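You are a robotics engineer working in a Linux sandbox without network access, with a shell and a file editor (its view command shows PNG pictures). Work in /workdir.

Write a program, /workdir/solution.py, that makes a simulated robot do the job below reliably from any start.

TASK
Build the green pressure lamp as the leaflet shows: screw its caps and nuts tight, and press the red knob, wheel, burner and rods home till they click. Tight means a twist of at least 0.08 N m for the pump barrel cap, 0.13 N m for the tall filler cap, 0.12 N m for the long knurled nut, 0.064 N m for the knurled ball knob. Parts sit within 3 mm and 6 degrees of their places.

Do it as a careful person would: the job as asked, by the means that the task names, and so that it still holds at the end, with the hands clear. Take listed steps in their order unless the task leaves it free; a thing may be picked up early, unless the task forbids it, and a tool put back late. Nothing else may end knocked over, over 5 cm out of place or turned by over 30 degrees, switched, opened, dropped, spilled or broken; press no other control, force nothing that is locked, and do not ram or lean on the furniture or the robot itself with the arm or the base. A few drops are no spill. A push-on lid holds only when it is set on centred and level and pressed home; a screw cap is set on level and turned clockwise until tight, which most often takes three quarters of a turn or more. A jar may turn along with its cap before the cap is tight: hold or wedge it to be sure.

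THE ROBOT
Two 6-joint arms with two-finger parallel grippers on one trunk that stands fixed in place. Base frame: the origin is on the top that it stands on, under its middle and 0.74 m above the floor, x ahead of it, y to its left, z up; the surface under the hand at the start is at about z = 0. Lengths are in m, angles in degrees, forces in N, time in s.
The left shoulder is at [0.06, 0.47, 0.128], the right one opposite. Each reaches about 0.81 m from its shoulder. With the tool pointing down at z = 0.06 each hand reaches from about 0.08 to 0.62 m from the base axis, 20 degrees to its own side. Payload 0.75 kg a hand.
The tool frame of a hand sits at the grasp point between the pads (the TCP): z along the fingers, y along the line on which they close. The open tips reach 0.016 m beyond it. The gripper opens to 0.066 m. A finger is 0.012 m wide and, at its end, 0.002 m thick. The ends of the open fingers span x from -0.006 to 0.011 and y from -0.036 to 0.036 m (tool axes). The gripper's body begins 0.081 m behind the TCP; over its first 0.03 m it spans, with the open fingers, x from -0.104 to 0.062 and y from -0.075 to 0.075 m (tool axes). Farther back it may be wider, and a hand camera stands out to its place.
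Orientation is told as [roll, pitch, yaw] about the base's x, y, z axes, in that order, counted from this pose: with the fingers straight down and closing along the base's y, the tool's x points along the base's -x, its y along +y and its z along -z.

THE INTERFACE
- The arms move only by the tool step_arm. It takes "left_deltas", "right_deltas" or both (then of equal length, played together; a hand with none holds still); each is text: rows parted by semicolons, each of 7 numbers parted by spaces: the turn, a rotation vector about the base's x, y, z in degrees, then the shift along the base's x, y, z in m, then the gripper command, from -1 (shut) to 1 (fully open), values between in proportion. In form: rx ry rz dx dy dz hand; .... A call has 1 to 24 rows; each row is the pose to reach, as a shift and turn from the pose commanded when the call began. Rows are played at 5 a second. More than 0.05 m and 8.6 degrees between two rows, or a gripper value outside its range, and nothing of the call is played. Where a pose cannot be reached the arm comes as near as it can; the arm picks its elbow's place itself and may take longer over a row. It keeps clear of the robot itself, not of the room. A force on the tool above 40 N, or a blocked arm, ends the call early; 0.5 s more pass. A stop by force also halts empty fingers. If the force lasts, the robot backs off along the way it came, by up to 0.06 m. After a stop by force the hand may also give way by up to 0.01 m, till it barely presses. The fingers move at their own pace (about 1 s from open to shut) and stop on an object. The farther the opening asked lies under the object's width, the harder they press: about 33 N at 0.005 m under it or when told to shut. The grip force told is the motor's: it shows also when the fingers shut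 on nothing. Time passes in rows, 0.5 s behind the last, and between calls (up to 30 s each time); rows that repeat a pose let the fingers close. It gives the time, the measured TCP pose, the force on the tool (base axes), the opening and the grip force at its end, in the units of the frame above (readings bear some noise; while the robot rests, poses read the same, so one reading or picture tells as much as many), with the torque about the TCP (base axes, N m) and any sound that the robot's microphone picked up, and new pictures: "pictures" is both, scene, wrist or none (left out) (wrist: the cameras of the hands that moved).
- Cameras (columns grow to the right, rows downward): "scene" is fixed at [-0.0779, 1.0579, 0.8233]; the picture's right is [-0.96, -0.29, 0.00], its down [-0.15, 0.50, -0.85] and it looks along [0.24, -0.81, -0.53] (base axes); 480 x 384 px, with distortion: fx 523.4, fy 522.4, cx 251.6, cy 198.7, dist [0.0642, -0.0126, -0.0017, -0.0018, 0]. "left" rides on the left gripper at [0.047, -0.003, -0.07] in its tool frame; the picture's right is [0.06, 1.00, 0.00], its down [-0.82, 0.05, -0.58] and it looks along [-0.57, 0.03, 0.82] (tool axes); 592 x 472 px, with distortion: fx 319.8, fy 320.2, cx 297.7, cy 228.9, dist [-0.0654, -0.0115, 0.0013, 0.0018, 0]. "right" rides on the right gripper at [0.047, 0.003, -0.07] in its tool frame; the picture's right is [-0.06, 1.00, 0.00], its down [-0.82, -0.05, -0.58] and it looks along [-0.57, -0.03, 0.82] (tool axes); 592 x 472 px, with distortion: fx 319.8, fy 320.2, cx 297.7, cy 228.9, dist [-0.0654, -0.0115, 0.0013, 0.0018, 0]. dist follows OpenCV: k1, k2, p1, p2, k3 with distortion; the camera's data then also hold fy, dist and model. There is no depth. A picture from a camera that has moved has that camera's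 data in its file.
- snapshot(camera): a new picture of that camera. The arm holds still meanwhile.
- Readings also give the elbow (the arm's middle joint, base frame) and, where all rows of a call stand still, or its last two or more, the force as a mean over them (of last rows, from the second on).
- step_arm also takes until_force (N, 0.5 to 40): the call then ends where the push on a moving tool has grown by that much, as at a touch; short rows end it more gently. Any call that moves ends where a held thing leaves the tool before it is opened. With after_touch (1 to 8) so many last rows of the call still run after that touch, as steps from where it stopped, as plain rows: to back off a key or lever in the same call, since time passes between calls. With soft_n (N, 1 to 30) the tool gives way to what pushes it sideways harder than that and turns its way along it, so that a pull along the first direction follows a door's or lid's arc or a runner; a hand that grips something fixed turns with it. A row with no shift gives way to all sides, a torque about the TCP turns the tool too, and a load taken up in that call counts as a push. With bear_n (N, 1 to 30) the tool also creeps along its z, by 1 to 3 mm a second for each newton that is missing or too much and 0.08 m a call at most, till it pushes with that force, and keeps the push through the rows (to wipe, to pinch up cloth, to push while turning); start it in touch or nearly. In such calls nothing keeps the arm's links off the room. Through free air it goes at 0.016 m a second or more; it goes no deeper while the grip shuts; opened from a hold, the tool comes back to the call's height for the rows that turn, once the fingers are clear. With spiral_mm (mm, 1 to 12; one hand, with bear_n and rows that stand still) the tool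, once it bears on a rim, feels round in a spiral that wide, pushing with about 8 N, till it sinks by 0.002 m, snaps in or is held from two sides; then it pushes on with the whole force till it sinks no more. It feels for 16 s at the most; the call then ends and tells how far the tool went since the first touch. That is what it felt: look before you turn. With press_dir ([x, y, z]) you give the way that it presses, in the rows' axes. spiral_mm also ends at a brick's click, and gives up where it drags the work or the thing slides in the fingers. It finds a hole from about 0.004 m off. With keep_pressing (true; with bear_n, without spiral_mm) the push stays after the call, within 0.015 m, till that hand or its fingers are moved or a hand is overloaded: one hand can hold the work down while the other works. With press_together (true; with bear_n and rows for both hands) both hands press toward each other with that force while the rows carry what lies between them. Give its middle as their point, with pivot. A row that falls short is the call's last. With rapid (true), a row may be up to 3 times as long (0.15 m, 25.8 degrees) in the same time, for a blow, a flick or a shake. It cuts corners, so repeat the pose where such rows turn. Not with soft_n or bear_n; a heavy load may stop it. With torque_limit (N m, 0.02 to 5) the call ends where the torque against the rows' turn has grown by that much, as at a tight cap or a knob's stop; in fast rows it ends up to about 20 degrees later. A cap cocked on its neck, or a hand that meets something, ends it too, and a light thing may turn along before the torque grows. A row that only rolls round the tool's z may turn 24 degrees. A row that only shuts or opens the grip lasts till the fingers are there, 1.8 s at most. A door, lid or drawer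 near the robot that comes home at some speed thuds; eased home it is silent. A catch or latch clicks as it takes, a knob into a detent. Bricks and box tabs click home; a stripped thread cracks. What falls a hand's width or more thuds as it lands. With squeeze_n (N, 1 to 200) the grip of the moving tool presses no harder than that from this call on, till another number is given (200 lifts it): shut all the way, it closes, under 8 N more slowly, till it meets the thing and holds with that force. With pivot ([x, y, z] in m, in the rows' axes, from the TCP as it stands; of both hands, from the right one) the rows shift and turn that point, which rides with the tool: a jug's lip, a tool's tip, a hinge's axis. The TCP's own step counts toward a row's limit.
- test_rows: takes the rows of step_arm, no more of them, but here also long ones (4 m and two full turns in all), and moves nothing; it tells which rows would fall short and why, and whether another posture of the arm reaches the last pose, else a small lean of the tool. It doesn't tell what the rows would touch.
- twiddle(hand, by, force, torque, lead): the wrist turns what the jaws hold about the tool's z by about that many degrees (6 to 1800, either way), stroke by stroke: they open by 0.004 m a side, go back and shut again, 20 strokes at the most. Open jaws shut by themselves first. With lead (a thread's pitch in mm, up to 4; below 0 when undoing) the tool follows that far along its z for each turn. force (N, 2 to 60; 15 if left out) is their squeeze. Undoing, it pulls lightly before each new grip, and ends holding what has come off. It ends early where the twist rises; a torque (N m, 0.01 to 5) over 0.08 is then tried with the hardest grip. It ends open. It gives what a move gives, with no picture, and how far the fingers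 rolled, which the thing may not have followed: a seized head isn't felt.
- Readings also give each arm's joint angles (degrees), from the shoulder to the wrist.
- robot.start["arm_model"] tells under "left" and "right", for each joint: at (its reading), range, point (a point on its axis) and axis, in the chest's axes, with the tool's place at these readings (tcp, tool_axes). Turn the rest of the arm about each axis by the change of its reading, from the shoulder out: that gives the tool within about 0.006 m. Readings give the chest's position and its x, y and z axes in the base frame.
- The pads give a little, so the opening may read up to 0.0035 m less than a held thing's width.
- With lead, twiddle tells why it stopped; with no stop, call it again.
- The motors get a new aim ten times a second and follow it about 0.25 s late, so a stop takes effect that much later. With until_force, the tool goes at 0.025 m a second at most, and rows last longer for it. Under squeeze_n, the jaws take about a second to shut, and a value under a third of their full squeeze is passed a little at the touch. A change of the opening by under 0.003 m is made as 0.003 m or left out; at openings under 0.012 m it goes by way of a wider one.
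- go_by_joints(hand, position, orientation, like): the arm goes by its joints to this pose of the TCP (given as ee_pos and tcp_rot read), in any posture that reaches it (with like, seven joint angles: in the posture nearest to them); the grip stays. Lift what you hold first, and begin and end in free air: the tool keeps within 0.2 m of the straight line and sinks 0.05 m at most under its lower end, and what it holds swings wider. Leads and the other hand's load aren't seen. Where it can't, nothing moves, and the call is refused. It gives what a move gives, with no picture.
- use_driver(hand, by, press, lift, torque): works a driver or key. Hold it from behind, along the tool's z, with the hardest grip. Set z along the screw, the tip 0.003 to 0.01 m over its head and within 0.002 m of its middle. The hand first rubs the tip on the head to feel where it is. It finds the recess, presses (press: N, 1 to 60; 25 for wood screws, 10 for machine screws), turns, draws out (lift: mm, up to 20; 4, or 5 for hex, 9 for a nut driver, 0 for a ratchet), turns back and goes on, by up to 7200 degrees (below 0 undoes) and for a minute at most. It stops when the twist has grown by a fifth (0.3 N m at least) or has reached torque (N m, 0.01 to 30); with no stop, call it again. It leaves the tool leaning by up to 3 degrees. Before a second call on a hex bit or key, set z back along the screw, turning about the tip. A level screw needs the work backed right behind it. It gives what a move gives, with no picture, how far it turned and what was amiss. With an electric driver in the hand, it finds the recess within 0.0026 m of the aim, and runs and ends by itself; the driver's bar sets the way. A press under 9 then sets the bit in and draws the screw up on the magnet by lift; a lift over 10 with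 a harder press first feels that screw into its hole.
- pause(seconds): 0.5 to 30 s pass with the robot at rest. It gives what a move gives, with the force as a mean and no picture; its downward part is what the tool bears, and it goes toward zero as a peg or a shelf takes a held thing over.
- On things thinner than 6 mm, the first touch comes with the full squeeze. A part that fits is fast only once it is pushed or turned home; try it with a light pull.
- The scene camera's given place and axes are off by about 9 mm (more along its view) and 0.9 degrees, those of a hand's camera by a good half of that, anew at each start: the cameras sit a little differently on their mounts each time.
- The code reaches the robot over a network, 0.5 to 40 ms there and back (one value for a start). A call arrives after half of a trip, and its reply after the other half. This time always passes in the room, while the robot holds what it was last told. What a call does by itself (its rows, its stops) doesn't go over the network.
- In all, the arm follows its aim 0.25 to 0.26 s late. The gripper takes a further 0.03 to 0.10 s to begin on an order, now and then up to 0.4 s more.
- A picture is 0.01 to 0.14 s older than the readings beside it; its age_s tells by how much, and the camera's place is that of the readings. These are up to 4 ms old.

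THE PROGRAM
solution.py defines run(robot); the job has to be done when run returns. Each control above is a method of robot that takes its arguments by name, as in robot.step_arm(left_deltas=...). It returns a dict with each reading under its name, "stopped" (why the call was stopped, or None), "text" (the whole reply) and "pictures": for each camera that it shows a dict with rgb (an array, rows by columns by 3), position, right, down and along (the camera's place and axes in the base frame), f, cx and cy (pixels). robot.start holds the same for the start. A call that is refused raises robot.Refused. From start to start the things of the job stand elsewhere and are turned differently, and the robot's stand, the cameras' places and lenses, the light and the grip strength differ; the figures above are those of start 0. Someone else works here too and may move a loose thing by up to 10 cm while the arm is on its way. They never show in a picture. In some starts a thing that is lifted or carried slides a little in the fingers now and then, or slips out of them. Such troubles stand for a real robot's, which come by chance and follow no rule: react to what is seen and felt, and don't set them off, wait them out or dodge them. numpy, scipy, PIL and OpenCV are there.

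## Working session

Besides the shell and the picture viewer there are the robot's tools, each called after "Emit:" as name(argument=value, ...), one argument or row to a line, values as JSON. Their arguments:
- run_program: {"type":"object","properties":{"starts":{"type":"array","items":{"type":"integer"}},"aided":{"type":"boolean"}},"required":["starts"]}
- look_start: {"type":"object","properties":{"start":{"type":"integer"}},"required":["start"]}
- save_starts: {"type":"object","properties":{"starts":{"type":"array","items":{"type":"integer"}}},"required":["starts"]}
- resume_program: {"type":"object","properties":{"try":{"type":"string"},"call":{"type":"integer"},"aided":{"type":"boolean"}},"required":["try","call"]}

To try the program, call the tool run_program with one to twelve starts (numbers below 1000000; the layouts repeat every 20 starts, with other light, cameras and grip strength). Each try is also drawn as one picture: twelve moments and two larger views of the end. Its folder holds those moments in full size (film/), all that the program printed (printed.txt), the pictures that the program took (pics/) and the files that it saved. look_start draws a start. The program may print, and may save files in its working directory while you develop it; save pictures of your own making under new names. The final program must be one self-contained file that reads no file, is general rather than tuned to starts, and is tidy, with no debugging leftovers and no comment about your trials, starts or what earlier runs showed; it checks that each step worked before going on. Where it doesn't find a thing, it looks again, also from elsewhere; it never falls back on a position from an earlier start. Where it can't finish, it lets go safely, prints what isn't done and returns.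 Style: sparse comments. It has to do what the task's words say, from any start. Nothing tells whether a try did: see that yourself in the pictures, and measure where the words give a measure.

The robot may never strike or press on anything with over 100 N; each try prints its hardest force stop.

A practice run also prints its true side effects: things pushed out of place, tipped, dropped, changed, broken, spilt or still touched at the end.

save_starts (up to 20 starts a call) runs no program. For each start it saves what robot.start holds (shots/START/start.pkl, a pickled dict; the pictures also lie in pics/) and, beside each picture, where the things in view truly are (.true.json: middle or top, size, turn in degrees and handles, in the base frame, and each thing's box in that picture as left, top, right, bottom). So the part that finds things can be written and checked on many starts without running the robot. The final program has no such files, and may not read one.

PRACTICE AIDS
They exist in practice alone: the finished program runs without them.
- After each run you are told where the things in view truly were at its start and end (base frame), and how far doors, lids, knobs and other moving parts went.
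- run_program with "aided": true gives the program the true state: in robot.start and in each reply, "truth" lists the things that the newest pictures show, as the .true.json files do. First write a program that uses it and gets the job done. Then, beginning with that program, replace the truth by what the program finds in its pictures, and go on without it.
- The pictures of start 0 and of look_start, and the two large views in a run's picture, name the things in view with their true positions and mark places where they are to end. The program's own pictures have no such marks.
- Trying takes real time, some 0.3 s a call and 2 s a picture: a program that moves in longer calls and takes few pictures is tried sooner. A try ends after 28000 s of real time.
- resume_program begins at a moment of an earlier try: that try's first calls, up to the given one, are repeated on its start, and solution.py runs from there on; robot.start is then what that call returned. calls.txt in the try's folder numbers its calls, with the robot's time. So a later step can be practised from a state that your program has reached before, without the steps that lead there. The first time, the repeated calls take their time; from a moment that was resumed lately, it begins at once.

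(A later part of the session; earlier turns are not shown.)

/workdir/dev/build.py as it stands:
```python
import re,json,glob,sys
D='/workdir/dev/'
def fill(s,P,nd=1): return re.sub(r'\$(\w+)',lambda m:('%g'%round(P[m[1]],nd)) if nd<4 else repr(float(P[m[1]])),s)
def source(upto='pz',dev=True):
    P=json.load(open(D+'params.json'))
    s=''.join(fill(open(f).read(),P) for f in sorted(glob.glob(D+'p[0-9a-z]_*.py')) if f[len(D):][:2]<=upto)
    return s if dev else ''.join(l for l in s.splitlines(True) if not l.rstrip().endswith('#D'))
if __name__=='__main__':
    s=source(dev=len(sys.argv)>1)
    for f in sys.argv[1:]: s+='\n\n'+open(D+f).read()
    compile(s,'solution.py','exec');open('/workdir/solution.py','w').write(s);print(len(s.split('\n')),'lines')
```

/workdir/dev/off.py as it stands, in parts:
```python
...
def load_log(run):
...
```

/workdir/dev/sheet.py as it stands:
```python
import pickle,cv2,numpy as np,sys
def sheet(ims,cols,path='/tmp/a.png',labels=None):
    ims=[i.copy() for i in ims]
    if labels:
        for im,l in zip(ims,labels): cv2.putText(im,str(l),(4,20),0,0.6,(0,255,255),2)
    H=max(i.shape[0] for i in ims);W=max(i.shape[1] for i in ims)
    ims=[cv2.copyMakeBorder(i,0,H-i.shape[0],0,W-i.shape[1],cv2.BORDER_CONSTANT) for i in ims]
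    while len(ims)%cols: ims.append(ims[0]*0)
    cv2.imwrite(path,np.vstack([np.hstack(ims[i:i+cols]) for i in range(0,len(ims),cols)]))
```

```bash
cd /workdir/dev; for s in 0 1 2 3 4 5; do echo == $s; grep -E "NIP|FINAL|TROUBLE|REFUSED|RESULT|heard|stroke|END" ../runs/014_start$s/out.txt | sed -E "s/ +/ /g; s/'//g; s/stroke/s/; s/\(([-0-9.]+ ){2}([-0-9.]+)\|[^)]*\) tank/z\2/" | cut -c1-170 | awk '/ s False/{printf "%s %s %s| ", $1,$4,$NF; next}{print}'; done
```

```text
== 0
69/90 RESULT plunger True 54s (0.0 -56.8 28.3|0.5 -0.0 -74.9) []
156/177 z71.8 -1.2)| 166/187 z71.2 -1.0)| 176/198 z70.4 -1.4)| 186/208 z69.7 -1.2)| 196/218 z69.0 -1.7)| 208/238 z68.2 -3.0)| 216/251 NIP start { cap: ([0.31, -0.091, 0.087], -102.0, 0)}
220/253 NIP 97.7 95.8 twist 0.19 [-1.9 -2.7 0.4] { cap: ([0.31, -0.091, 0.087], -103.0, 0)}
224/255 NIP 100.7 99.0 twist 0.16 [-1.8 -1.1 -0.1] { cap: ([0.309, -0.091, 0.087], -106.0, 0)}
228/258 NIP 106.7 104.3 twist 0.23 [-2.6 -1.2 -0.3] { cap: ([0.308, -0.09, 0.087], -109.0, 0)}
232/260 NIP 112.7 110.6 twist 0.31 [-3.7 -2.6 -0.2] { cap: ([0.307, -0.088, 0.087], -111.0, 0)}
236/262 NIP 118.7 117.0 twist 0.07 [-5.7 -4.5 1.9] { cap: ([0.306, -0.087, 0.087], -112.0, 0)}
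240/265 NIP 124.7 122.8 twist 0.35 [-3.3 -0.1 3.4] { cap: ([0.306, -0.086, 0.087], -112.0, 0)}
244/267 NIP 130.7 129.1 twist 0.34 [-5.7 -3.8 6.1] { cap: ([0.306, -0.085, 0.087], -113.0, 0)}
248/270 NIP 136.7 135.4 twist 0.20 [-10.1 -7.5 5.1] { cap: ([0.306, -0.085, 0.087], -113.0, 0)}
252/272 NIP 142.7 141.5 twist 0.19 [-9.6 -7.6 4.2] { cap: ([0.308, -0.082, 0.087], -110.0, 0)}
256/274 NIP 148.7 147.5 twist 0.31 [-11.6 -13.4 4.1] { cap: ([0.308, -0.082, 0.087], -110.0, 0)}
260/277 s True z68.2 (2.6 -5.2 12.2|-0.1 0.2 -2.8)
263/279 RESULT pump cap True 189s (0.2 -58.5 68.2|-1.3 2.4 149.1) []
265/279 FINAL { cap: ([0.308, -0.082, 0.087], -108.0, 0)} { cap: ([0.308, -0.082, 0.087], -108.0, 0)}
265/279 END wall 481 cpu 31
== 1
75/96 RESULT plunger True 61s (0.7 -57.7 28.2|0.6 0.1 -149.4) []
155/160 z71.3 -0.4)| 165/172 z70.7 -1.3)| 174/182 z69.8 -0.3)| 184/193 z69.0 -1.3)| 196/211 z68.2 0.3)| 203/226 NIP start { cap: ([0.362, -0.091, 0.087], -97.0, 0)}
205/227 NIP pressed [ 0.7 0.9 13.4] { cap: ([0.362, -0.091, 0.087], -97.0, 0)}
209/229 NIP 183.0 182.1 twist 0.16 [ 2.1 1.6 14.9] { cap: ([0.361, -0.091, 0.087], -99.0, 0)}
213/231 NIP 186.0 185.1 twist 0.16 [ 2. 1.7 15.9] { cap: ([0.361, -0.091, 0.087], -102.0, 0)}
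217/233 NIP 192.0 190.5 twist 0.26 [ 2.4 2.6 14.1] { cap: ([0.361, -0.091, 0.087], -107.0, 0)}
221/236 NIP 198.0 196.6 twist 0.31 [-1. -1.9 10.4] { cap: ([0.361, -0.091, 0.087], -107.0, 0)}
225/238 NIP 204.0 198.3 twist 0.17 [ 0.3 1.1 14.8] { cap: ([0.361, -0.092, 0.087], -107.0, 0)}
229/240 NIP 210.0 198.6 twist 0.22 [-3.8 1.2 13. ] { cap: ([0.361, -0.092, 0.087], -107.0, 0)}
233/242 NIP 216.0 198.8 twist 0.23 [ 1.2 6.6 15.6] { cap: ([0.361, -0.092, 0.087], -107.0, 0)}
237/244 NIP 222.0 199.0 twist 0.11 [-2.3 7.5 16.7] { cap: ([0.361, -0.092, 0.087], -107.0, 0)}
241/246 NIP 228.0 199.0 twist 0.15 [-1.6 10.9 18.6] { cap: ([0.362, -0.092, 0.087], -107.0, 0)}
245/249 NIP 234.0 199.0 twist 0.12 [-2.7 11.4 18.2] { cap: ([0.362, -0.093, 0.087], -107.0, 1)}
249/252 s True z67.5 (2.5 -4.8 12.2|0.0 0.1 0.8)
252/254 RESULT pump cap True 157s (1.2 -58.9 66.6|-1.4 0.3 -15.0) []
254/254 FINAL { cap: ([0.368, -0.093, 0.087], -64.0, 0)} { cap: ([0.368, -0.093, 0.087], -64.0, 0)}
254/254 END wall 425 cpu 29
== 2
69/88 RESULT strainer True 53s (-0.2 58.5 66.7|1.3 -0.1 -14.2) []
148/161 z73.2 0.0)| 158/172 z72.6 0.1)| 168/183 z71.8 -0.7)| 177/192 z71.1 -2.1)| 187/204 z70.1 -3.8)| 199/222 z69.4 -5.6)| 207/238 NIP start { cap: ([0.371, 0.023, 0.092], 21.0, 0)}
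211/240 NIP 119.3 117.2 twist 0.30 [ 2. -3.5 2.7] { cap: ([0.371, 0.023, 0.092], 20.0, 0)}
215/242 NIP 122.3 119.5 twist 0.36 [ 3.8 -5.2 4.9] { cap: ([0.371, 0.023, 0.092], 19.0, 0)}
221/245 s True z69.4 (1.6 -5.1 12.3|-0.0 0.1 -9.2)
224/247 RESULT filler cap True 159s (0.7 58.4 69.3|-1.1 -2.3 135.2) []
226/247 FINAL { cap: ([0.371, 0.023, 0.092], 15.0, 0)} { cap: ([0.371, 0.023, 0.092], 15.0, 0)}
226/247 END wall 415 cpu 26
== 3
67/89 RESULT strainer True 54s (-0.1 57.6 67.0|0.9 0.1 -45.5) []
145/161 z73.1 0.3)| 155/171 z72.4 1.8)| 165/182 z71.7 1.5)| 175/192 z71.1 2.6)| 185/203 z70.3 4.1)| 195/220 z69.6 4.2)| 202/227 NIP start { cap: ([0.309, 0.034, 0.092], -150.0, 0)}
204/228 NIP pressed [ 8.2 -11.1 19.3] { cap: ([0.309, 0.034, 0.092], -150.0, 0)}
208/230 NIP 13.0 11.6 twist 0.08 [ 5. -6.2 14.5] { cap: ([0.309, 0.034, 0.092], -150.0, 0)}
212/232 NIP 16.0 15.3 twist 0.01 [ 2.6 -4. 11.9] { cap: ([0.309, 0.034, 0.092], -150.0, 0)}
216/234 NIP 22.0 20.5 twist 0.23 [ 6.2 -8.7 15.6] { cap: ([0.309, 0.034, 0.092], -152.0, 0)}
220/236 NIP 28.0 25.7 twist 0.37 [ 5.6 -9.8 15.3] { cap: ([0.309, 0.034, 0.092], -156.0, 0)}
224/238 NIP 34.0 31.7 twist 0.51 [ 4.9 -8.8 15.1] { cap: ([0.309, 0.034, 0.092], -161.0, 0)}
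228/240 s True z69.1 (3.2 4.9 12.1|-0.1 0.1 4.5)
231/241 RESULT filler cap True 152s (0.1 58.4 69.2|1.2 -0.0 -59.0) []
233/241 FINAL { cap: ([0.308, 0.033, 0.092], -160.0, 0)} { cap: ([0.308, 0.033, 0.092], -160.0, 0)}
233/241 END wall 399 cpu 30
== 4
68/88 RESULT generator True 53s (-26.9 1.2 115.8|0.6 0.1 -30.1) []
178/189 z118.6 -2.1)| 188/200 z118.6 -1.4)| 198/210 z118.0 -0.7)| 206/220 z117.4 -0.5)| 216/230 z117.1 -0.2)| 226/241 z116.5 0.2)| 236/251 z116.0 0.2)| 248/269 z115.3 0.5)| 260/287 z114.7 0.4)| 272/305 z114.2 -0.1)| 283/323 z113.6 0.1)| 295/341 z113.6 -0.9)| 304/362 z113.6 -0.8)| 310/368 NIP start { nut: ([0.335, -0.077, 0.14], 146.0, 0)}
314/370 NIP 4.8 3.5 twist 0.10 [-1.8 -3.5 -0.5] { nut: ([0.335, -0.077, 0.139], 145.0, 0)}
318/373 NIP 7.8 7.0 twist 0.08 [-3. -6.3 0.7] { nut: ([0.335, -0.077, 0.14], 141.0, 0)}
322/375 NIP 13.8 12.8 twist 0.11 [ 0.3 -0.1 -0.2] { nut: ([0.335, -0.077, 0.14], 136.0, 0)}
326/377 NIP 19.8 18.6 twist 0.14 [-2.7 -5.7 0.6] { nut: ([0.335, -0.077, 0.14], 130.0, 0)}
330/380 NIP 25.8 25.0 twist 0.12 [ 0.1 -2.1 -0.7] { nut: ([0.335, -0.077, 0.14], 124.0, 0)}
334/382 NIP 31.8 30.9 twist 0.12 [-2.2 -3.2 -0.5] { nut: ([0.335, -0.077, 0.14], 118.0, 0)}
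338/384 NIP 37.8 37.0 twist 0.13 [1.1 0.9 0.1] { nut: ([0.335, -0.077, 0.14], 112.0, 0)}
342/387 NIP 43.8 43.0 twist 0.11 [ 1.3 -0.5 -0.3] { nut: ([0.335, -0.077, 0.14], 106.0, 1)}
346/389 NIP 49.8 49.3 twist 0.06 [ 0.4 -1.1 -0.3] { nut: ([0.334, -0.078, 0.14], 100.0, 1)}
350/391 NIP 55.8 54.9 twist 0.10 [-1.3 -4.7 -0.2] { nut: ([0.335, -0.077, 0.14], 94.0, 1)}
354/393 s True z113.6 (3.0 2.1 12.1|-0.0 0.1 -1.3)
357/395 RESULT nut True 306s (-26.9 -0.2 113.6|-0.7 -0.8 -82.0) []
359/395 FINAL { nut: ([0.336, -0.077, 0.139], 94.0, 0)} { nut: ([0.336, -0.077, 0.139], 94.0, 0)}
359/395 END wall 699 cpu 31
== 5
71/91 RESULT generator True 55s (-26.6 0.7 115.8|0.3 0.2 -30.1) []
177/186 z120.3 -0.2)| 187/197 z119.8 0.3)| 196/207 z119.5 0.1)| 206/218 z119.0 0.1)| 216/228 z118.6 -0.4)| 226/239 z117.8 -0.2)| 236/250 z117.1 0.8)| 246/260 z116.4 1.2)| 254/270 z116.1 1.3)| 266/288 z115.0 1.6)| 278/306 z114.8 1.9)| 290/325 z114.3 2.1)| 300/351 z113.6 -0.6)| 307/357 NIP start { nut: ([0.28, -0.028, 0.139], 120.0, 0)}
309/358 NIP pressed [ 5.1 10. 20. ] { nut: ([0.28, -0.029, 0.139], 121.0, 0)}
313/361 NIP 4.6 3.2 twist 0.15 [ 1.4 2.2 16.9] { nut: ([0.28, -0.029, 0.139], 119.0, 0)}
317/363 NIP 7.6 6.1 twist 0.08 [ 0.9 1.4 16.5] { nut: ([0.28, -0.029, 0.139], 116.0, 0)}
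321/365 NIP 13.6 12.1 twist 0.14 [ 1. 2.6 16.1] { nut: ([0.28, -0.029, 0.139], 112.0, 0)}
325/368 NIP 19.6 18.2 twist 0.11 [ 0.7 2.1 16.9] { nut: ([0.28, -0.029, 0.139], 107.0, 0)}
329/370 NIP 25.6 24.4 twist 0.09 [-2.4 -3.7 12. ] { nut: ([0.28, -0.029, 0.139], 103.0, 0)}
333/372 NIP 31.6 30.0 twist 0.14 [-0.4 -0.6 10.5] { nut: ([0.28, -0.029, 0.139], 100.0, 0)}
337/375 NIP 37.6 36.0 twist 0.23 [ 2.4 4.4 17.2] { nut: ([0.28, -0.029, 0.139], 100.0, 0)}
341/377 NIP 43.6 42.3 twist 0.13 [-2.6 -2.7 11.6] { nut: ([0.28, -0.029, 0.139], 100.0, 0)}
345/379 NIP 49.6 47.9 twist 0.30 [-1.7 -3. 12.9] { nut: ([0.28, -0.029, 0.139], 100.0, 0)}
349/382 NIP 55.6 53.9 twist 0.22 [-3.3 -5.3 14.2] { nut: ([0.28, -0.028, 0.139], 100.0, 0)}
353/383 s True z113.6 (-3.4 -1.9 12.3|0.0 0.1 -4.8)
356/385 RESULT nut True 294s (-26.9 0.9 113.6|0.4 0.5 -73.3) []
358/385 FINAL { nut: ([0.28, -0.029, 0.139], 98.0, 0)} { nut: ([0.28, -0.029, 0.139], 98.0, 0)}
358/385 END wall 635 cpu 29
```

```bash
cd /workdir/dev; tail -22 ../runs/014_start1/out.txt | cut -c1-200; tail -24 ../runs/014_start0/out.txt | cut -c1-200; cat > /tmp/v.py <<'E'
from off import *
d,calls,fits=load_log('014_start1')
for n in range(217,254):
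    a,k,r=calls[n]
    if a!='snapshot': print(n,r['right_joint angles'],r['right_tcp_rot'],r['right_opening'],k['right_deltas'][-60:])
E
OMP_NUM_THREADS=1 PYTHONPATH=$PYTHONPATH:. python /tmp/v.py | tail -12
```

```text
241/246 NIP 228.0 199.0 twist 0.15 [-1.6 10.9 18.6] {' cap': ([0.362, -0.092, 0.087], -107.0, 0)}
242/247      turn True 230.0 199.0 [  1.24 -62.63  83.14] [-0.8 11.  17.9] twist 0.13 Mtool 0.13 op 28.1
243/248      turn True 232.0 199.0 [  1.4  -62.98  82.98] [-0.5 11.9 17.4] twist 0.15 Mtool 0.15 op 28.1
244/249      turn True 234.0 199.0 [  1.68 -63.28  83.01] [-2.7 11.4 18.2] twist 0.12 Mtool 0.12 op 28.1
245/249 NIP 234.0 199.0 twist 0.12 [-2.7 11.4 18.2] {' cap': ([0.362, -0.093, 0.087], -107.0, 1)}
248/252   fit l248 22 0.52 [903] cam 0.5 tank 2.2 plunger 2.5 pump cap 2.5
249/252   fit r249 22 0.56 [848] cam 0.6 nut 0.8
249/252   fit l248r249 ['pump cap'] 0.52 [39, 123] cam 0.0 
249/252   fit l248r249 ['pump cap'] 0.53 [39, 123] cam 0.0 
249/252   fit l248r249 ['pump cap'] 0.53 [39, 123] cam 0.0 pump cap 0.5
249/252    observe pump cap True (3.8 -63.2 79.7|0.2 -1.2 -14.3) local (0.3 -58.3 67.5|0.2 -1.3 -15.2)
249/252    stroke True (0.3 -58.3 67.5|0.2 -1.3 -15.2) tank (2.5 -4.8 12.2|0.0 0.1 0.8)
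251/254   fit l251 22 0.46 [977] cam 0.2 
252/254   fit r252 22 0.58 [927] cam 0.1 
252/254   fit l251r252 ['pump cap'] 0.24 [39, 92] cam 0.0 pump cap 0.8
252/254   fit l251r252 ['pump cap'] 0.25 [39, 92] cam 0.0 pump cap 1.0
252/254   fit l251r252 ['pump cap'] 0.45 [36, 92] cam 0.0 pump cap 3.5
252/254    observe pump cap True (6.6 -64.0 77.5|-1.4 0.4 -14.2) local (3.0 -58.9 65.3|-1.4 0.3 -15.0)
252/254 RESULT pump cap True 157s (1.2 -58.9 66.6|-1.4 0.3 -15.0) []
252/254 CHECKPOINT pump cap
254/254 FINAL {' cap': ([0.368, -0.093, 0.087], -64.0, 0)} {' cap': ([0.368, -0.093, 0.087], -64.0, 0)}
254/254 END wall 425 cpu 29
256/274 NIP 148.7 147.5 twist 0.31 [-11.6 -13.4   4.1] {' cap': ([0.308, -0.082, 0.087], -110.0, 0)}
257/276    >> step_arm stopped in row 1 (right hand): the held thing left the tool; the commanded pose is now the measured one stopped in row 1 (right hand): the held thing left the tool; the commande
259/277   fit l259 22 0.38 [1058] cam 0.2 
260/277   fit r260 22 0.33 [983] cam 0.0 
260/277   fit r260 22 0.33 [983] cam 0.0 
260/277   fit r260 22 0.32 [983] cam 0.0 
260/277   fit r260 22 0.33 [983] cam 0.0 
260/277   fit r260 22 0.33 [983] cam 0.0 
260/277   fit r260 22 0.33 [983] cam 0.0 
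260/277   fit l259r260 ['pump cap'] 0.16 [50, 132] cam 0.0 pump cap 0.5
260/277   fit l259r260 ['pump cap'] 0.16 [50, 132] cam 0.0 pump cap 0.7
260/277   fit l259r260 ['pump cap'] 0.19 [49, 120] cam 0.0 pump cap 3.1
260/277    observe pump cap False (0.1 -63.5 80.5|-1.1 2.7 146.3) local (0.2 -58.5 68.2|-1.3 2.4 149.1)
260/277    stroke True (0.2 -58.5 68.2|-1.3 2.4 149.1) tank (2.6 -5.2 12.2|-0.1 0.2 -2.8)
262/279   fit l262 22 0.38 [1080] cam 0.0 
263/279   fit r263 22 0.44 [1429] cam 0.6 
263/279   fit l262r263 ['pump cap'] 0.19 [55, 91] cam 0.0 
263/279   fit l262r263 ['pump cap'] 0.20 [55, 91] cam 0.0 pump cap 0.6
263/279   fit l262r263 ['pump cap'] 0.19 [55, 91] cam 0.0 pump cap 0.7
263/279    observe pump cap False (0.5 -63.4 80.5|-1.1 2.7 146.4) local (0.2 -58.5 68.2|-1.3 2.4 149.1)
263/279 RESULT pump cap True 189s (0.2 -58.5 68.2|-1.3 2.4 149.1) []
263/279 CHECKPOINT pump cap
265/279 FINAL {' cap': ([0.308, -0.082, 0.087], -108.0, 0)} {' cap': ([0.308, -0.082, 0.087], -108.0, 0)}
265/279 END wall 481 cpu 31
234 [49.6, 28.7, 0.0, 74.4, 4.3, 78.8, 174.8] [-4.3, -1.6, -126.1] 0.0281 -0.108 -0.053 -1.996 0.00000 0.00000 0.00000 -1.0000
235 [49.4, 28.7, 0.0, 74.5, 4.6, 78.7, 174.9] [-4.7, -1.6, -126.4] 0.0281 -0.108 -0.053 -1.996 0.00000 0.00000 0.00000 -1.0000
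236 [49.4, 28.7, 0.0, 74.5, 4.8, 78.7, 174.9] [-4.8, -1.6, -126.5] 0.0281 -0.108 -0.053 -1.996 0.00000 0.00000 0.00000 -1.0000
238 [49.1, 28.7, 0.0, 74.6, 5.3, 78.7, 174.9] [-5.3, -1.6, -126.8] 0.0281 -0.108 -0.053 -1.996 0.00000 0.00000 0.00000 -1.0000
239 [48.9, 28.7, 0.0, 74.6, 5.9, 78.7, 174.9] [-5.9, -1.6, -127.2] 0.0281 -0.108 -0.053 -1.996 0.00000 0.00000 0.00000 -1.0000
240 [48.8, 28.7, 0.0, 74.7, 6.0, 78.6, 174.9] [-6.0, -1.5, -127.3] 0.0281 -0.108 -0.053 -1.996 0.00000 0.00000 0.00000 -1.0000
242 [48.7, 28.6, 0.0, 74.8, 6.1, 78.4, 174.9] [-6.1, -1.4, -127.5] 0.0281 -0.108 -0.053 -1.996 0.00000 0.00000 0.00000 -1.0000
243 [48.4, 28.2, 0.0, 75.5, 6.8, 77.7, 174.9] [-6.7, -1.0, -128.0] 0.0281 -0.108 -0.053 -1.996 0.00000 0.00000 0.00000 -1.0000
244 [48.3, 28.1, 0.0, 75.6, 6.9, 77.7, 174.9] [-6.8, -0.9, -128.1] 0.0281 -0.108 -0.053 -1.996 0.00000 0.00000 0.00000 -1.0000
246 [45.6, 29.2, 0.0, 73.9, 11.7, 80.3, 141.1] [-11.2, 4.3, -98.3] 0.0283  -1.0000; 8.314 0.791 31.116 0.00444 0.00177 0.01896 -1.0000
247 [45.6, 29.2, 0.0, 73.9, 11.9, 80.2, 141.0] [-11.3, 4.4, -98.2] 0.0333 0.000 0.000 0.000 0.00000 0.00000 0.00000 0.0000
250 [43.1, 29.1, 0.0, 65.9, 12.0, 90.3, 130.5] [-11.8, 5.6, -88.4] 0.0333  0.0000; 2.816 -0.398 11.174 0.00099 -0.00232 0.05823 0.0000
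```

```bash
cd /workdir/dev; ls; wc -l p*.py; cat pa_hands.py
```

```text
__pycache__
an1.py
armfit.py
armfit2.py
ba.py
ba11.pkl
ba2.pkl
ba2.py
ba3.py
bak13
build.py
cams11.pkl
col.py
col2.py
crops.py
dbg.py
ed.py
exp1.py
exp2.py
exp3.py
exp4.py
exp5.py
exp6.py
exp7.py
exp8.py
fing0.py
fing1.py
found.pkl
fric.py
kin.py
lib0.py
measure.py
models0.py
off.py
old_p9.txt
old_pa.txt
p0_head.py
p1_shapes.py
p2_models.py
p3_view.py
p4_arm.py
p5_world.py
p6_find.py
p7_plan.py
p8_survey.py
p9_grasp.py
pa_hands.py
params.json
params_ba.json
pb_job.py
reg.pkl
reg.py
sfm.py
sfm11.pkl
sheet.py
t0.py
t_find.py
t_grasp.py
t_job.py
t_lock.py
t_plan.py
t_reg.py
t_reg2.py
t_watch.py
tw.py
v1.py
v2.py
v3.py
v4.py
v5.py
   101 p0_head.py
   117 p1_shapes.py
    97 p2_models.py
   185 p3_view.py
   225 p4_arm.py
   189 p5_world.py
   185 p6_find.py
   241 p7_plan.py
   124 p8_survey.py
   273 p9_grasp.py
   285 pa_hands.py
    87 pb_job.py
  2109 total


# ---------------------------------------------------------------- handling

GIVE = 1 / np.array([60, 265, 300, 15, 45, 15])


def slippage(arm, shift, turn):
    """How a held part may have slid and swung between the pads."""
    L = lever(PAD - arm.held.local[:3, 3])
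    return L @ spread(shift * np.array([1, 0.1, 1]), turn * np.array([0.25, 1, 0.15])) @ L.T


def observe(arm, part, near, far):
    """Looks at a part with both cameras."""
    views = [look(arm.other), look(arm)]
    if part is arm.held:
        arm.world.fit(views[:1], arm.fingers, 0.45, spread(0.2, 0.2))
    found = track(views, part, near, far)
    say('   observe', part.name, found, pose(part.T), 'local', pose(part.local))  #D
    return found


def check_load(arm, grip, scale=0.3, swings=()):
    """Finds how the part lies in the fingers; it may have swung by some of the angles."""
    world, part = arm.world, arm.held
    if not grip.holds(arm):
        raise Trouble(f'the {part.name} has slipped out')
    if observe(arm, part, slippage(arm, scale, 1.5 * scale), slippage(arm, 5, 10)) or not len(swings):
        return
    views, known = [arm.other.view, arm.view], [t for t in world.things.values() if t is not part]
    ghosts = [part.at(arm.T @ frame(PAD, rot(Y * angle)) @ shifted(part.local, -PAD)) for angle in swings]
    shares = [share * count / (count + 10) for share, count in (polish(g, views, known, spread(3, 5)) for g in ghosts)]
    say('   swings', np.array(shares))  #D
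    if max(shares) > enough(part.name):
        part.local = inv(arm.T) @ ghosts[np.argmax(shares)].T
        track(views, part, slippage(arm, 1.5, 3) + spread(0.5, 1), slippage(arm, 5, 10))


def approach(arm, grip, part, grasp, seated=False):
    """Brings the open fingers round the part."""
    travel(arm, arm.solve(shifted(part.T @ grasp, headroom(grip, part) * Z)), min(grip.width + 2 * PLAY, OPEN))
    view, far = look(arm), spread([6, 6, 0.5], np.array([2, 2, 8]) + 5 * np.abs(part.T[:3, 2]))
    if not seated and not track([view], part, spread([0.7, 0.7, 0.2], 0.7), far):
        arm.world.lose(part)
        raise Trouble(f'the {part.name} is not where it was')
    line(arm, shifted(part.T @ grasp, 15 * MM * Z))
    track([look(arm)], part, spread(0.2, 0.2), spread([1, 1, 0.3], 0.5) if seated else spread([2, 2, 0.3], 1))
    steer(arm, shifted(part.T @ grasp, 10 * MM * Z), PAD, 2, 3 * MM)
    goal = shifted(part.T @ grasp, -1.2 * MM * Z)
    if lower(arm, goal, PAD) > 3.5 * MM:
        raise Trouble(f'the fingers do not get round the {part.name}')
    if arm.force[2] < 7:
        steer(arm, goal, PAD, 2)
    say('   at grasp', pose(inv(part.T @ grasp) @ arm.T))  #D


def close(arm, grip, part):
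    arm.grip(0)
    say('   gripped', 'opening %.1f' % (arm.opening / MM), arm.force)  #D
    if grip.width and not grip.holds(arm):
        raise Trouble(f'the {part.name} is not between the fingers')


def unthread(world, step):
    """How far the part has to rise to be clear of the lamp."""
    d = world.things[step.name].T[:3, 3] - step.place.pose(world)[:3, 3]
    return max(step.place.lift(world) - d[2], 0) * (norm(d[:2]) < 15 * MM)


def take(arm, step, part, grasp):
    """Grips the part and lifts it."""
    approach(arm, step.grip, part, grasp)
    close(arm, step.grip, part)
    local, rise = inv(arm.T) @ part.T, max(headroom(step.grip, part), unthread(arm.world, step))
    arm.held, part.firm = part, False
    part.local = shifted(local, -Y * apply(local, apply(grasp, PAD))[1])
    arm.world.put(part.name, part.local, slippage(arm, 1, 2) + spread(0.3, 0.7), arm)
    line(arm, shifted(arm.T, rise * Z), 8 * MM)


def relax(arm):
    """Takes the push out of the joints."""
    arm.send([chain(arm.q + arm.lag(arm.q)[0])[0]])
    arm.slack = np.zeros(6)


def release(arm, grip, host):
    part = arm.held
    relax(arm)
    T = part.T
    arm.grip(grip.width + 1.5 * PLAY)
    arm.held = None
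    arm.world.put(part.name, inv(host.T) @ T, spread(1, 2), host)


def bring(arm, grip, place, falls):
    """Takes the held part through its gates and down to its place."""
    world, part = arm.world, arm.held

    def over(height):
        R = place.pose(world, part)[:3, :3]
        return frame(apply(world.things[guide].T, point) + (height - mouth) * Z, R) @ inv(part.local)

    def tip():
        return apply(part.local, mouth * Z)

    for k, (mouth, guide, point) in enumerate(place.gates):
        for height in (9 * MM, 4.5 * MM):
            if above(arm, over(height), tip()) > -1.5 * MM or not k:
                if k:
                    lower(arm, over(height), tip())
                else:
                    line(arm, over(np.clip(above(arm, over(0), tip()), height, height + 3 * MM)), 8 * MM)
                steer(arm, over(height), tip(), 2, 2 * MM)
                check_load(arm, grip)
        room, last = place.heights(world)[k], k == len(place.gates) - 1
        for attempt in range(6):
            aside = heading(2.4 * attempt) * 0.45 * MM * max(attempt - 1, 0) ** 0.7
            steer(arm, shifted(over(2 * MM), aside), tip())
            say('   gate', k, pose(part.T), 'off', (apply(arm.T, tip()) - apply(over(0), tip())) / MM)  #D
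            short = lower(arm, shifted(over(-room - 6 * MM if last else -3 * MM), aside), tip()) - 6 * MM * last
            say('   down', pose(part.T), 'short %.1f' % (short / MM), arm.force)  #D
            if short < (min(0.5 * room, 3 * MM) if last else 1.5 * MM) + 3 * MM * falls:
                break
            relax(arm)
            world.jostle(1)
            line(arm, shifted(arm.T, (5 * MM - above(arm, over(0), tip())) * Z), 6 * MM)
            check_load(arm, grip, 1)
        else:
            raise Trouble(f'the {part.name} does not go on')
    world.jostle(0.7)


def move(world, step, plan):
    """Takes the part, unless it is in hand already, and puts it at the plan's place."""
    arm, grip, part, swings = plan.arm, step.grip, world.things[step.name], np.arange(-60, 61, 10) * DEG

    def post_watcher():
        gates = plan.place.heights(world)
        stages = [shifted(plan.target, h * Z) for h in (gates[-1] + 6 * MM, gates[0] * (len(gates) > 1))]
        postures = column(arm, plan.target @ plan.grasp, plan.lift) + column(arm, part.T @ plan.grasp, headroom(grip, part))
        watch(arm.other, part, stages, plan.grasp, grip.width, postures)

    post_watcher()
    if arm.held is None:
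        take(arm, step, part, plan.grasp)
        check_load(arm, grip, 1, swings)
    for _ in range(3):
        slid = gap(inv(part.local), plan.grasp)
        if norm(slid[:3]) > 5 * MM or norm(slid[3:]) > 8 * DEG:
            plan = choose(world, step)
            post_watcher()
        before = part.local
        travel(arm, arm.solve(shifted(plan.target, plan.lift * Z) @ inv(part.local)))
        check_load(arm, grip, 1, swings)
        if norm(gap(inv(part.local), inv(before))[:3]) < 4 * MM:
            break
    falls = step.falls and plan.place is step.place
    bring(arm, grip, plan.place, falls)
    release(arm, grip, world.things[plan.place.host])
    if falls:
        part.local = shifted(part.local, -step.offset(world)[1] * Z)
    withdraw(arm)
    part.firm = observe(arm, part, spread(0.3, 0.5), spread([4, 4, 2 + 5 * falls], 4))


# ---------------------------------------------------------------- pressing and screwing

def get_hold(world, grip, part, turning):
    """Brings the arm that suits best round a part that rests in its place. Gives it, its grasp and its stroke."""
    choices, pad = [], AXLE if turning else PAD
    for arm in world.arms:
        cost, Q = reaches(arm, grip, part, pad)
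        cost, angle = sweeps(cost + 3 * (LEANS != 0)[:, None, None], Q) if turning else (
            cost + np.abs(LEANS)[:, None, None] / (15 * DEG), np.zeros(cost.shape))
        k = np.unravel_index(cost.argmin(), cost.shape)
        say('  hold', arm.side, 'cost %.1f lean %.0f turn %.0f angle %.0f' % (cost[k], LEANS[k[0]] / DEG, k[2] * 15, angle[k] / DEG), Q[k] / DEG)  #D
        choices.append((cost[k], arm, grasps(grip, pad)[k], angle[k]))
    cost, arm, grasp, angle = min(choices, key=lambda choice: choice[0])
    if not np.isfinite(cost):
        raise Trouble(f'neither arm can get at the {part.name}')
    postures = [arm.solve(part.T @ frame(R=rot(-Z * a)) @ grasp) for a in np.linspace(0, angle, 7)]
    watch(arm.other, part, [part.T], grasp, grip.width, postures + column(arm, part.T @ grasp, headroom(grip, part)))
    approach(arm, grip, part, grasp, True)
    return arm, grasp, angle


def press(world, step):
    """Pushes the part down, ever harder, until it clicks."""
    part, grip = world.things[step.name], step.ledge
    arm, grasp, _ = get_hold(world, grip, part, False)
    close(arm, grip, part)
    lower(arm, shifted(part.T @ grasp, -8 * MM * Z), PAD)
    middle, play = arm.lag(arm.q)
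    lead, start = middle - np.sign(arm.J[2]) * play * [0, 1, 1, 0, 0, 0], arm.T
    for force in range(6, 50, 3):
        arm.send([chain(arm.q + lead - force * GIVE * arm.J[2])[0]])
        say('     press', force, (apply(arm.T, PAD) - apply(start, PAD)) / MM, arm.force, (angles(arm.command) - arm.q) / DEG, world.sounds)  #D
        if world.clicked() or norm(arm.force) > 35 or norm(apply(arm.T, PAD) - apply(start, PAD)) > 14 * MM:
            break
    relax(arm)
    arm.grip(grip.width + 1.5 * PLAY)
    withdraw(arm)
    world.jostle(1.5)
    if not world.clicked():
        raise Trouble(f'the {part.name} does not click')
    step.settle(world, 0)
    observe(arm, part, spread([0.3, 0.3, 1], 1), spread(1, 2))


class Stroke:
    """One turn of the hand about a cap's upright axis, with the last joint alone where the tool stands upright."""

    def __init__(self, arm, axis):
        self.arm, self.axis, self.start, self.q = arm, axis, arm.T, arm.q
        self.straight, self.angle = arm.T[2, 2] < -0.995, 0.0

    def turned(self):
        return self.arm.q[5] - self.q[5] if self.straight else -rotvec(self.arm.T[:3, :3] @ self.start[:3, :3].T)[2]

    def twist(self):
        """The torque that the hand turns with, its joints' friction included."""
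        return -self.arm.moment @ self.arm.reading[:3, 2] if self.straight else self.arm.moment[2]

    def to(self, angle, pace=8 * DEG, **options):
        """Turns clockwise to an angle from the start; returns whether the hand was let through."""
        arm = self.arm
        turns = np.linspace(self.angle, angle, 2 + int(abs(angle - self.angle) / pace))
        if self.straight:
            free = arm.send([arm.command @ frame(R=rot(Z * (a - self.angle))) for a in turns[1:]], **options)
        else:
            turns = np.linspace(self.angle, angle, 3 + int(abs(angle - self.angle) / (2.5 * DEG)))
            Q = arm.solve(np.array([frame(self.axis, rot(-Z * a)) @ shifted(self.start, -self.axis) for a in turns]))
            if not np.isfinite(Q).all():
                raise Trouble(f'the {arm.side} arm cannot turn that far')
            free = arm.follow(Q + np.linspace(arm.q - Q[0], 0, len(Q)), pace=min(pace, 7.5 * DEG), **options)
        self.angle = angle if free else self.turned()
        say('     turn', free, '%.1f %.1f' % (self.angle / DEG, self.turned() / DEG), apply(arm.T, AXLE) / MM, arm.force, 'twist %.2f Mtool %.2f op %.1f' % (self.twist(), -arm.moment @ arm.reading[:3, 2], arm.opening / MM))  #D
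        return free

    def run(self, angle, pace):
        """Turns until the cap holds against it; returns whether it does."""
        for a in np.linspace(0, angle, 2 + int(angle / (16 * pace)))[1:]:
            if not self.to(a, pace, torque_limit=0.11) or self.twist() > self.friction() + 0.07:
                return True
        return False

    def friction(self):
        return 0.09 if self.straight else 0.17

    def nip(self, twist):
        """Adds to the twist degree by degree; returns whether the cap bore it."""
        most = 0.0
        for _ in range(12):
            self.to(self.angle + 1 * DEG)
            most = max(most, self.twist() - self.friction())
            if most > 1.5 * twist:
                break
        return most > twist


def screw(world, step):
    """Turns the part clockwise, stroke by stroke, until it is down and bears its twist."""
    part, grip = world.things[step.name], step.grip
    arm, grasp, angle = get_hold(world, grip, part, True)
    for _ in range(int(9 * 2 * np.pi / angle)):
        close(arm, grip, part)
        world.fixed.add(step.name)
        stroke, low = Stroke(arm, part.T[:3, 3]), step.offset(world)[1] < 1.4 * MM
        tight = stroke.run(angle, (4 if low else 14) * DEG) and stroke.nip(step.twist)
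        relax(arm)
        arm.grip(grip.width + 1.5 * PLAY)
        world.jostle(1 + tight)
        observe(arm, part, spread([0.2, 0.2, 0.8], [0.3, 0.3, 0]), spread([1, 1, 2], [1, 1, 0]))
        step.settle(world, step.deeper)
        say('   stroke', tight, pose(part.local), 'tank', pose(world.things['tank'].T))  #D
        if tight:
            break
        stroke.to(0, 22 * DEG)
        steer(arm, shifted(part.T @ grasp, -1 * MM * Z), AXLE, 3)
    withdraw(arm)
    observe(arm, part, spread(0.5, 0.5), spread([1, 1, 2], 1))
    if not tight or step.offset(world)[1] > 2 * MM:
        raise Trouble(f'the {part.name} is not tight')
```

```bash
cd /workdir/dev; cat pb_job.py; cat dbg.py; cat build.py; cat params.json | head -50
```

```text
# ---------------------------------------------------------------- the job

TRIES = 10


def free_hand(arm, step):
    """Gets the hand out of whatever it was at. What it holds is put down at a station, or else right where it is."""
    world, part, grip = arm.world, arm.held, step.grip
    relax(arm)
    if part is not None and grip.holds(arm):
        try:
            line(arm, shifted(arm.T, (unthread(world, step) + 1 * MM) * Z), 8 * MM)
            return move(world, step, choose(world, step, direct=False))
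        except Trouble:
            if arm.held is not None and grip.holds(arm):
                lower(arm, shifted(arm.T, -arm.T[2, 3] * Z), PAD)
                release(arm, grip, world.board)
    if arm.held is not None:
        arm.held = None
        world.lose(part)
    if arm.hand < -0.99:
        arm.grip(arm.opening + 1.5 * PLAY)
    if Room(arm).margins(arm.q[None], arm.opening)[0] < 0.7 * WIDE:
        withdraw(arm)


def set_in(world, step):
    """Takes the part a stage nearer to its place; returns whether it rests there."""
    if step.name not in world.things:
        seek(world, step)
    part = world.things[step.name]
    if not part.firm or (part.T[2, 2] < 0.9 and part.parent is None):
        inspect(world, part)
    if step.rests(world):
        return True
    move(world, step, choose(world, step))
    part.firm = part.firm and (step.rests(world) or part.parent is world.board)
    return part.firm and step.rests(world)


def advance(world, step):
    """Does the next thing for this part; returns whether the part is done."""
    if step.ledge and world.clicked() and step.name in world.things:
        world.fixed.add(step.name)
    if step.name not in world.fixed and not set_in(world, step):
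        return False
    step.settle(world, step.deeper)
    if step.twist:
        screw(world, step)
    elif step.ledge and not world.clicked():
        press(world, step)
    step.settle(world, 0)
    return True


def build_in(world, step):
    world.sounds.clear()
    world.setbacks = 0
    for _ in range(TRIES):
        try:
            if advance(world, step):
                return True
        except world.troubles as trouble:
            print(f'{step.name}: {trouble}')
            say('TROUBLE', trouble, '' if isinstance(trouble, Trouble) else traceback.format_exc())  #D
            world.setbacks += 1
            world.kit[step.name].firm = False
            for arm in sorted(world.arms, key=lambda arm: arm.held is None):
                with contextlib.suppress(*world.troubles):
                    free_hand(arm, step)
    return False


def run(robot):
    world, todo = World(robot), list(STEPS)
    try:
        survey(world)
        while todo and build_in(world, todo[0]):
            todo.pop(0)
    except world.troubles as trouble:
        print(trouble)
    for arm in world.arms:
        with contextlib.suppress(*world.troubles):
            park(arm)
    print('Not done: ' + ', '.join(step.name for step in todo) if todo else 'The lamp is built.')
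# ---- development logging
import os, pickle, time, traceback, sys
np.set_printoptions(precision=2, suppress=True, linewidth=200)
START = int(os.getcwd().split('start')[-1]) if 'start' in os.getcwd() else -1
OUT, LOG = open('out.txt', 'w'), open('log.pkl', 'wb')
class Rec:
    def __init__(s, robot):
        s.r, s.start, s.Refused, s.n, s.clock = robot, robot.start, robot.Refused, 0, 0
    def __getattr__(s, name):
        def f(**k):
            try: r = getattr(s.r, name)(**k)
            except s.Refused as e:
                say('REFUSED', name, e); pickle.dump((name, k, str(e)), LOG); raise
            s.n += 1; s.clock = r.get('clock', s.clock)
            pickle.dump((name, k, {**r, 'pictures': {c: {a: b for a, b in p.items() if a != 'rgb'} for c, p in (r.get('pictures') or {}).items()}}), LOG); LOG.flush()
            extra = [l for l in r.get('text', '').split('\n') if l and not l.startswith(('clock', 'left', 'right', 'chest'))]
            if name != 'snapshot' and (extra or r.get('stopped')): say('   >>', name, r.get('stopped'), '|'.join(extra)[:400])
            return r
        return f
REC = None
def say(*a): print('%d/%.0f' % (REC.n, REC.clock) if REC else '', *a, file=OUT, flush=True)
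def pose(T): return '(%.1f %.1f %.1f|%.1f %.1f %.1f)' % (*T[:3, 3] / MM, *rotvec(T[:3, :3]) / DEG)
_fit = World.fit
def fit_logged(self, views, things, *a, **k):
    before = [t.T for t in things]; cam = views[0].arm.camera()
    for view in views:
        if not hasattr(view, 'n'): view.n = REC.n
    q = _fit(self, views, things, *a, **k)
    say('  fit', ''.join(v.arm.side[0] + str(v.n) for v in views), [t.name for t in things] if len(things) < 4 else len(things), '%.2f' % q, self.count, 'cam %.1f' % (norm(gap(cam, views[0].T)[:3]) / MM),
        ' '.join('%s %.1f' % (t.name, norm(gap(t.T, b)[:3]) / MM) for t, b in zip(things, before) if norm(gap(t.T, b)[:3]) > .5 * MM))
    note(self, views, things, q)
    return q
def note(self, views, things, q):
    for view in views: pickle.dump(('fit', view.n, dict(side=view.arm.side, T=view.arm.camera(), q=q, hand={a.side: (a.T, a.opening) for a in self.arms}, fitted=[t.name for t in things], things={n: t.T for n, t in self.things.items()})), LOG)
_track = track
def track(views, part, *a):
    r = _track(views, part, *a); note(views[0].arm.world, views, [part], r); return r
World.fit = fit_logged
def wrap_run(f):
    def run(robot):
        global REC
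        REC = Rec(robot); t0 = time.time()
        pickle.dump(('start', None, {**robot.start, 'pictures': {c: {a: b for a, b in p.items() if a != 'rgb'} for c, p in robot.start['pictures'].items()}}), LOG)
        try: f(REC)
        except Exception: say(traceback.format_exc())
        say('END wall %.0f cpu %.0f' % (time.time() - t0, time.process_time())); LOG.flush()
    return run
def report(world):
    import json, glob
    NAMES={'leather-cupped plunger':'plunger','fuel strainer':'strainer','perforated collar':'collar','burner plate':'plate','brass heat baffle':'baffle','straight generator':'generator','clean glass globe':'globe','frame top ring':'ring','green enamel hood':'hood','pump barrel cap':'pump cap','red pump knob':'knob','tall filler cap':'filler cap','black valve handwheel':'wheel','long knurled nut':'nut','twin-mantle burner':'burner'}
    tr = {NAMES.get(t['name']): np.array(t['centre']) for f in glob.glob(f'/workdir/shots/{START%20}/pics/*.true.json') for t in json.load(open(f))['things']}
    org = np.r_[tr['plate'][:2] - [.11, .175], 0]
    say('SURVEY', ' '.join('%s:%s' % (n, 'MISSING' if n not in world.things else '%.0f' % (norm(apply(world.things[n].T, (world.things[n].cloud.max(0) + world.things[n].cloud.min(0)) / 2) - tr[n] + org) / MM) if n in tr else pose(world.things[n].T)) for n in ZONES))

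import io, glob
class _P(pickle.Pickler):
    def persistent_id(s, o):
        if isinstance(o, Rec): return 'robot'
        if isinstance(o, type) and globals().get(o.__name__) is o and o.__module__ == Rec.__module__: return o.__name__
class _U(pickle.Unpickler):
    def persistent_load(s, k): return REC if k == 'robot' else globals()[k]
def checkpoint(world, tag):
    data = dict(P=world.P, members=[m.side if isinstance(m, Arm) else m.name for m in world.members],
                arms={a.side: {k: v for k, v in vars(a).items() if k not in ('world', 'other', 'fingers', 'held', 'body', 'forearm', 'view')} for a in world.arms},
                things={n: (t.local, None if t.parent is None else t.parent.name, t.slot, t.firm) for n, t in world.kit.items()}, known=list(world.things))
    pickle.dump(data, open('ck_%.1f.pkl' % REC.clock, 'wb')); say('CHECKPOINT', tag)
def restore(robot):
    f = sorted(glob.glob('/workdir/runs/*_start%d/ck_%.1f.pkl' % (START, robot.start['clock'])))[-1]
    d = pickle.load(open(f, 'rb')); world = World.__new__(World)
    world.robot, world.P, world.sounds = robot, d['P'], []
    world.troubles, world.last_seen, world.fixed, world.setbacks = (Trouble, robot.Refused, ValueError), {}, set(), 0
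    world.board = Thing('board', SHAPES['board'])
    world.kit = {name: Thing(name, SHAPES[name.rstrip(' 1234')]) for name in ('tank', *PARTS)}
    for n, (local, parent, slot, firm) in d['things'].items():
        t = world.kit[n]; t.local, t.parent, t.slot, t.firm = local, world.kit.get(parent, world.board if parent == 'board' else None), slot, firm
    world.things = {n: world.kit.get(n, world.board) for n in d['known']}
    world.arms = [Arm.__new__(Arm), Arm.__new__(Arm)]; world.left, world.right = world.arms
    for a, side, o in zip(world.arms, ('left', 'right'), world.arms[::-1]):
        vars(a).update(d['arms'][side]); a.world, a.other, a.held = world, o, None
        a.fingers = [Thing('finger', FINGERS[k], frame(k * Y * a.opening / 2), parent=a) for k in (-1, 1)]
        a.body, a.forearm = Thing('hand', HAND, parent=a), Thing('forearm', FOREARM)
    for a in world.arms: world.snap(a)
    world.members = [getattr(world, n) if n in ('left', 'right') else world.kit[n] for n in d['members']]
    say('RESTORED', f); return world
def begin(robot):
    if robot.start['clock'] > 1: return restore(robot)
    world = World(robot); survey(world); report(world); checkpoint(world, 'survey'); return world
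STEP = {s.name: s for s in STEPS}
def do(world, names):
    for n in names:
        say('STEP', n); t0 = REC.clock
        ok = build_in(world, STEP[n])
        say('RESULT', n, ok, '%.0fs' % (REC.clock - t0), pose(world.things[n].local) if n in world.things else 'lost', world.sounds)
        if not any(a.held for a in world.arms): checkpoint(world, n)
        if not ok: return False
    return True
ALL = [s.name for s in STEPS]
import re,json,glob,sys
D='/workdir/dev/'
def fill(s,P,nd=1): return re.sub(r'\$(\w+)',lambda m:('%g'%round(P[m[1]],nd)) if nd<4 else repr(float(P[m[1]])),s)
def source(upto='pz',dev=True):
    P=json.load(open(D+'params.json'))
    s=''.join(fill(open(f).read(),P) for f in sorted(glob.glob(D+'p[0-9a-z]_*.py')) if f[len(D):][:2]<=upto)
    return s if dev else ''.join(l for l in s.splitlines(True) if not l.rstrip().endswith('#D'))
if __name__=='__main__':
    s=source(dev=len(sys.argv)>1)
    for f in sys.argv[1:]: s+='\n\n'+open(D+f).read()
    compile(s,'solution.py','exec');open('/workdir/solution.py','w').write(s);print(len(s.split('\n')),'lines')
{
"ba_R": 12.61,
"ba_h": 22.27,
"ba_r": 8.04,
"bb_r": 6.3,
"bf_R": 36.85,
"bf_Ri": 9.57,
"bf_Ro": 12.87,
"bf_h": 10.57,
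"bf_s": 6.69,
"bf_t": 1.13,
"bf_z2": 2.77,
"bf_z3": 2.42,
"bl": 318.68,
"bo_R": 6.11,
"bo_d": 42.03,
"bo_h": 12.75,
"bo_r": 2.94,
"bu_R": 7.88,
"bu_cr": 2.94,
"bu_cy": 26.05,
"bu_cz": 92.7,
"bu_h": 156.66,
"bu_l": 42.4,
"bu_m0": 44.65,
"bu_m1": 46.11,
"bu_mr": 10.55,
"bu_r": 5.85,
"bu_r0": 5.81,
"bu_sR": 8.23,
"bu_sr": 2.94,
"bu_sz": 78.53,
"bu_w": 15.05,
"bu_x": -13.98,
"bu_z0": 10.67,
"bu_z1": 13.78,
"bu_zb": 89.44,
"bu_zt": 96.27,
"bw": 819.02,
"bx": 29.61,
"cl_a": 120.0,
"cl_d": 85.96,
"cl_l": 33.15,
"cl_w": 14.31,
"cl_z": 23.37,
"co_R": 40.09,
"co_h": 45.76,
"co_r": 38.2,
"ct_R": 8.79,
"ct_r": 5.94,
```

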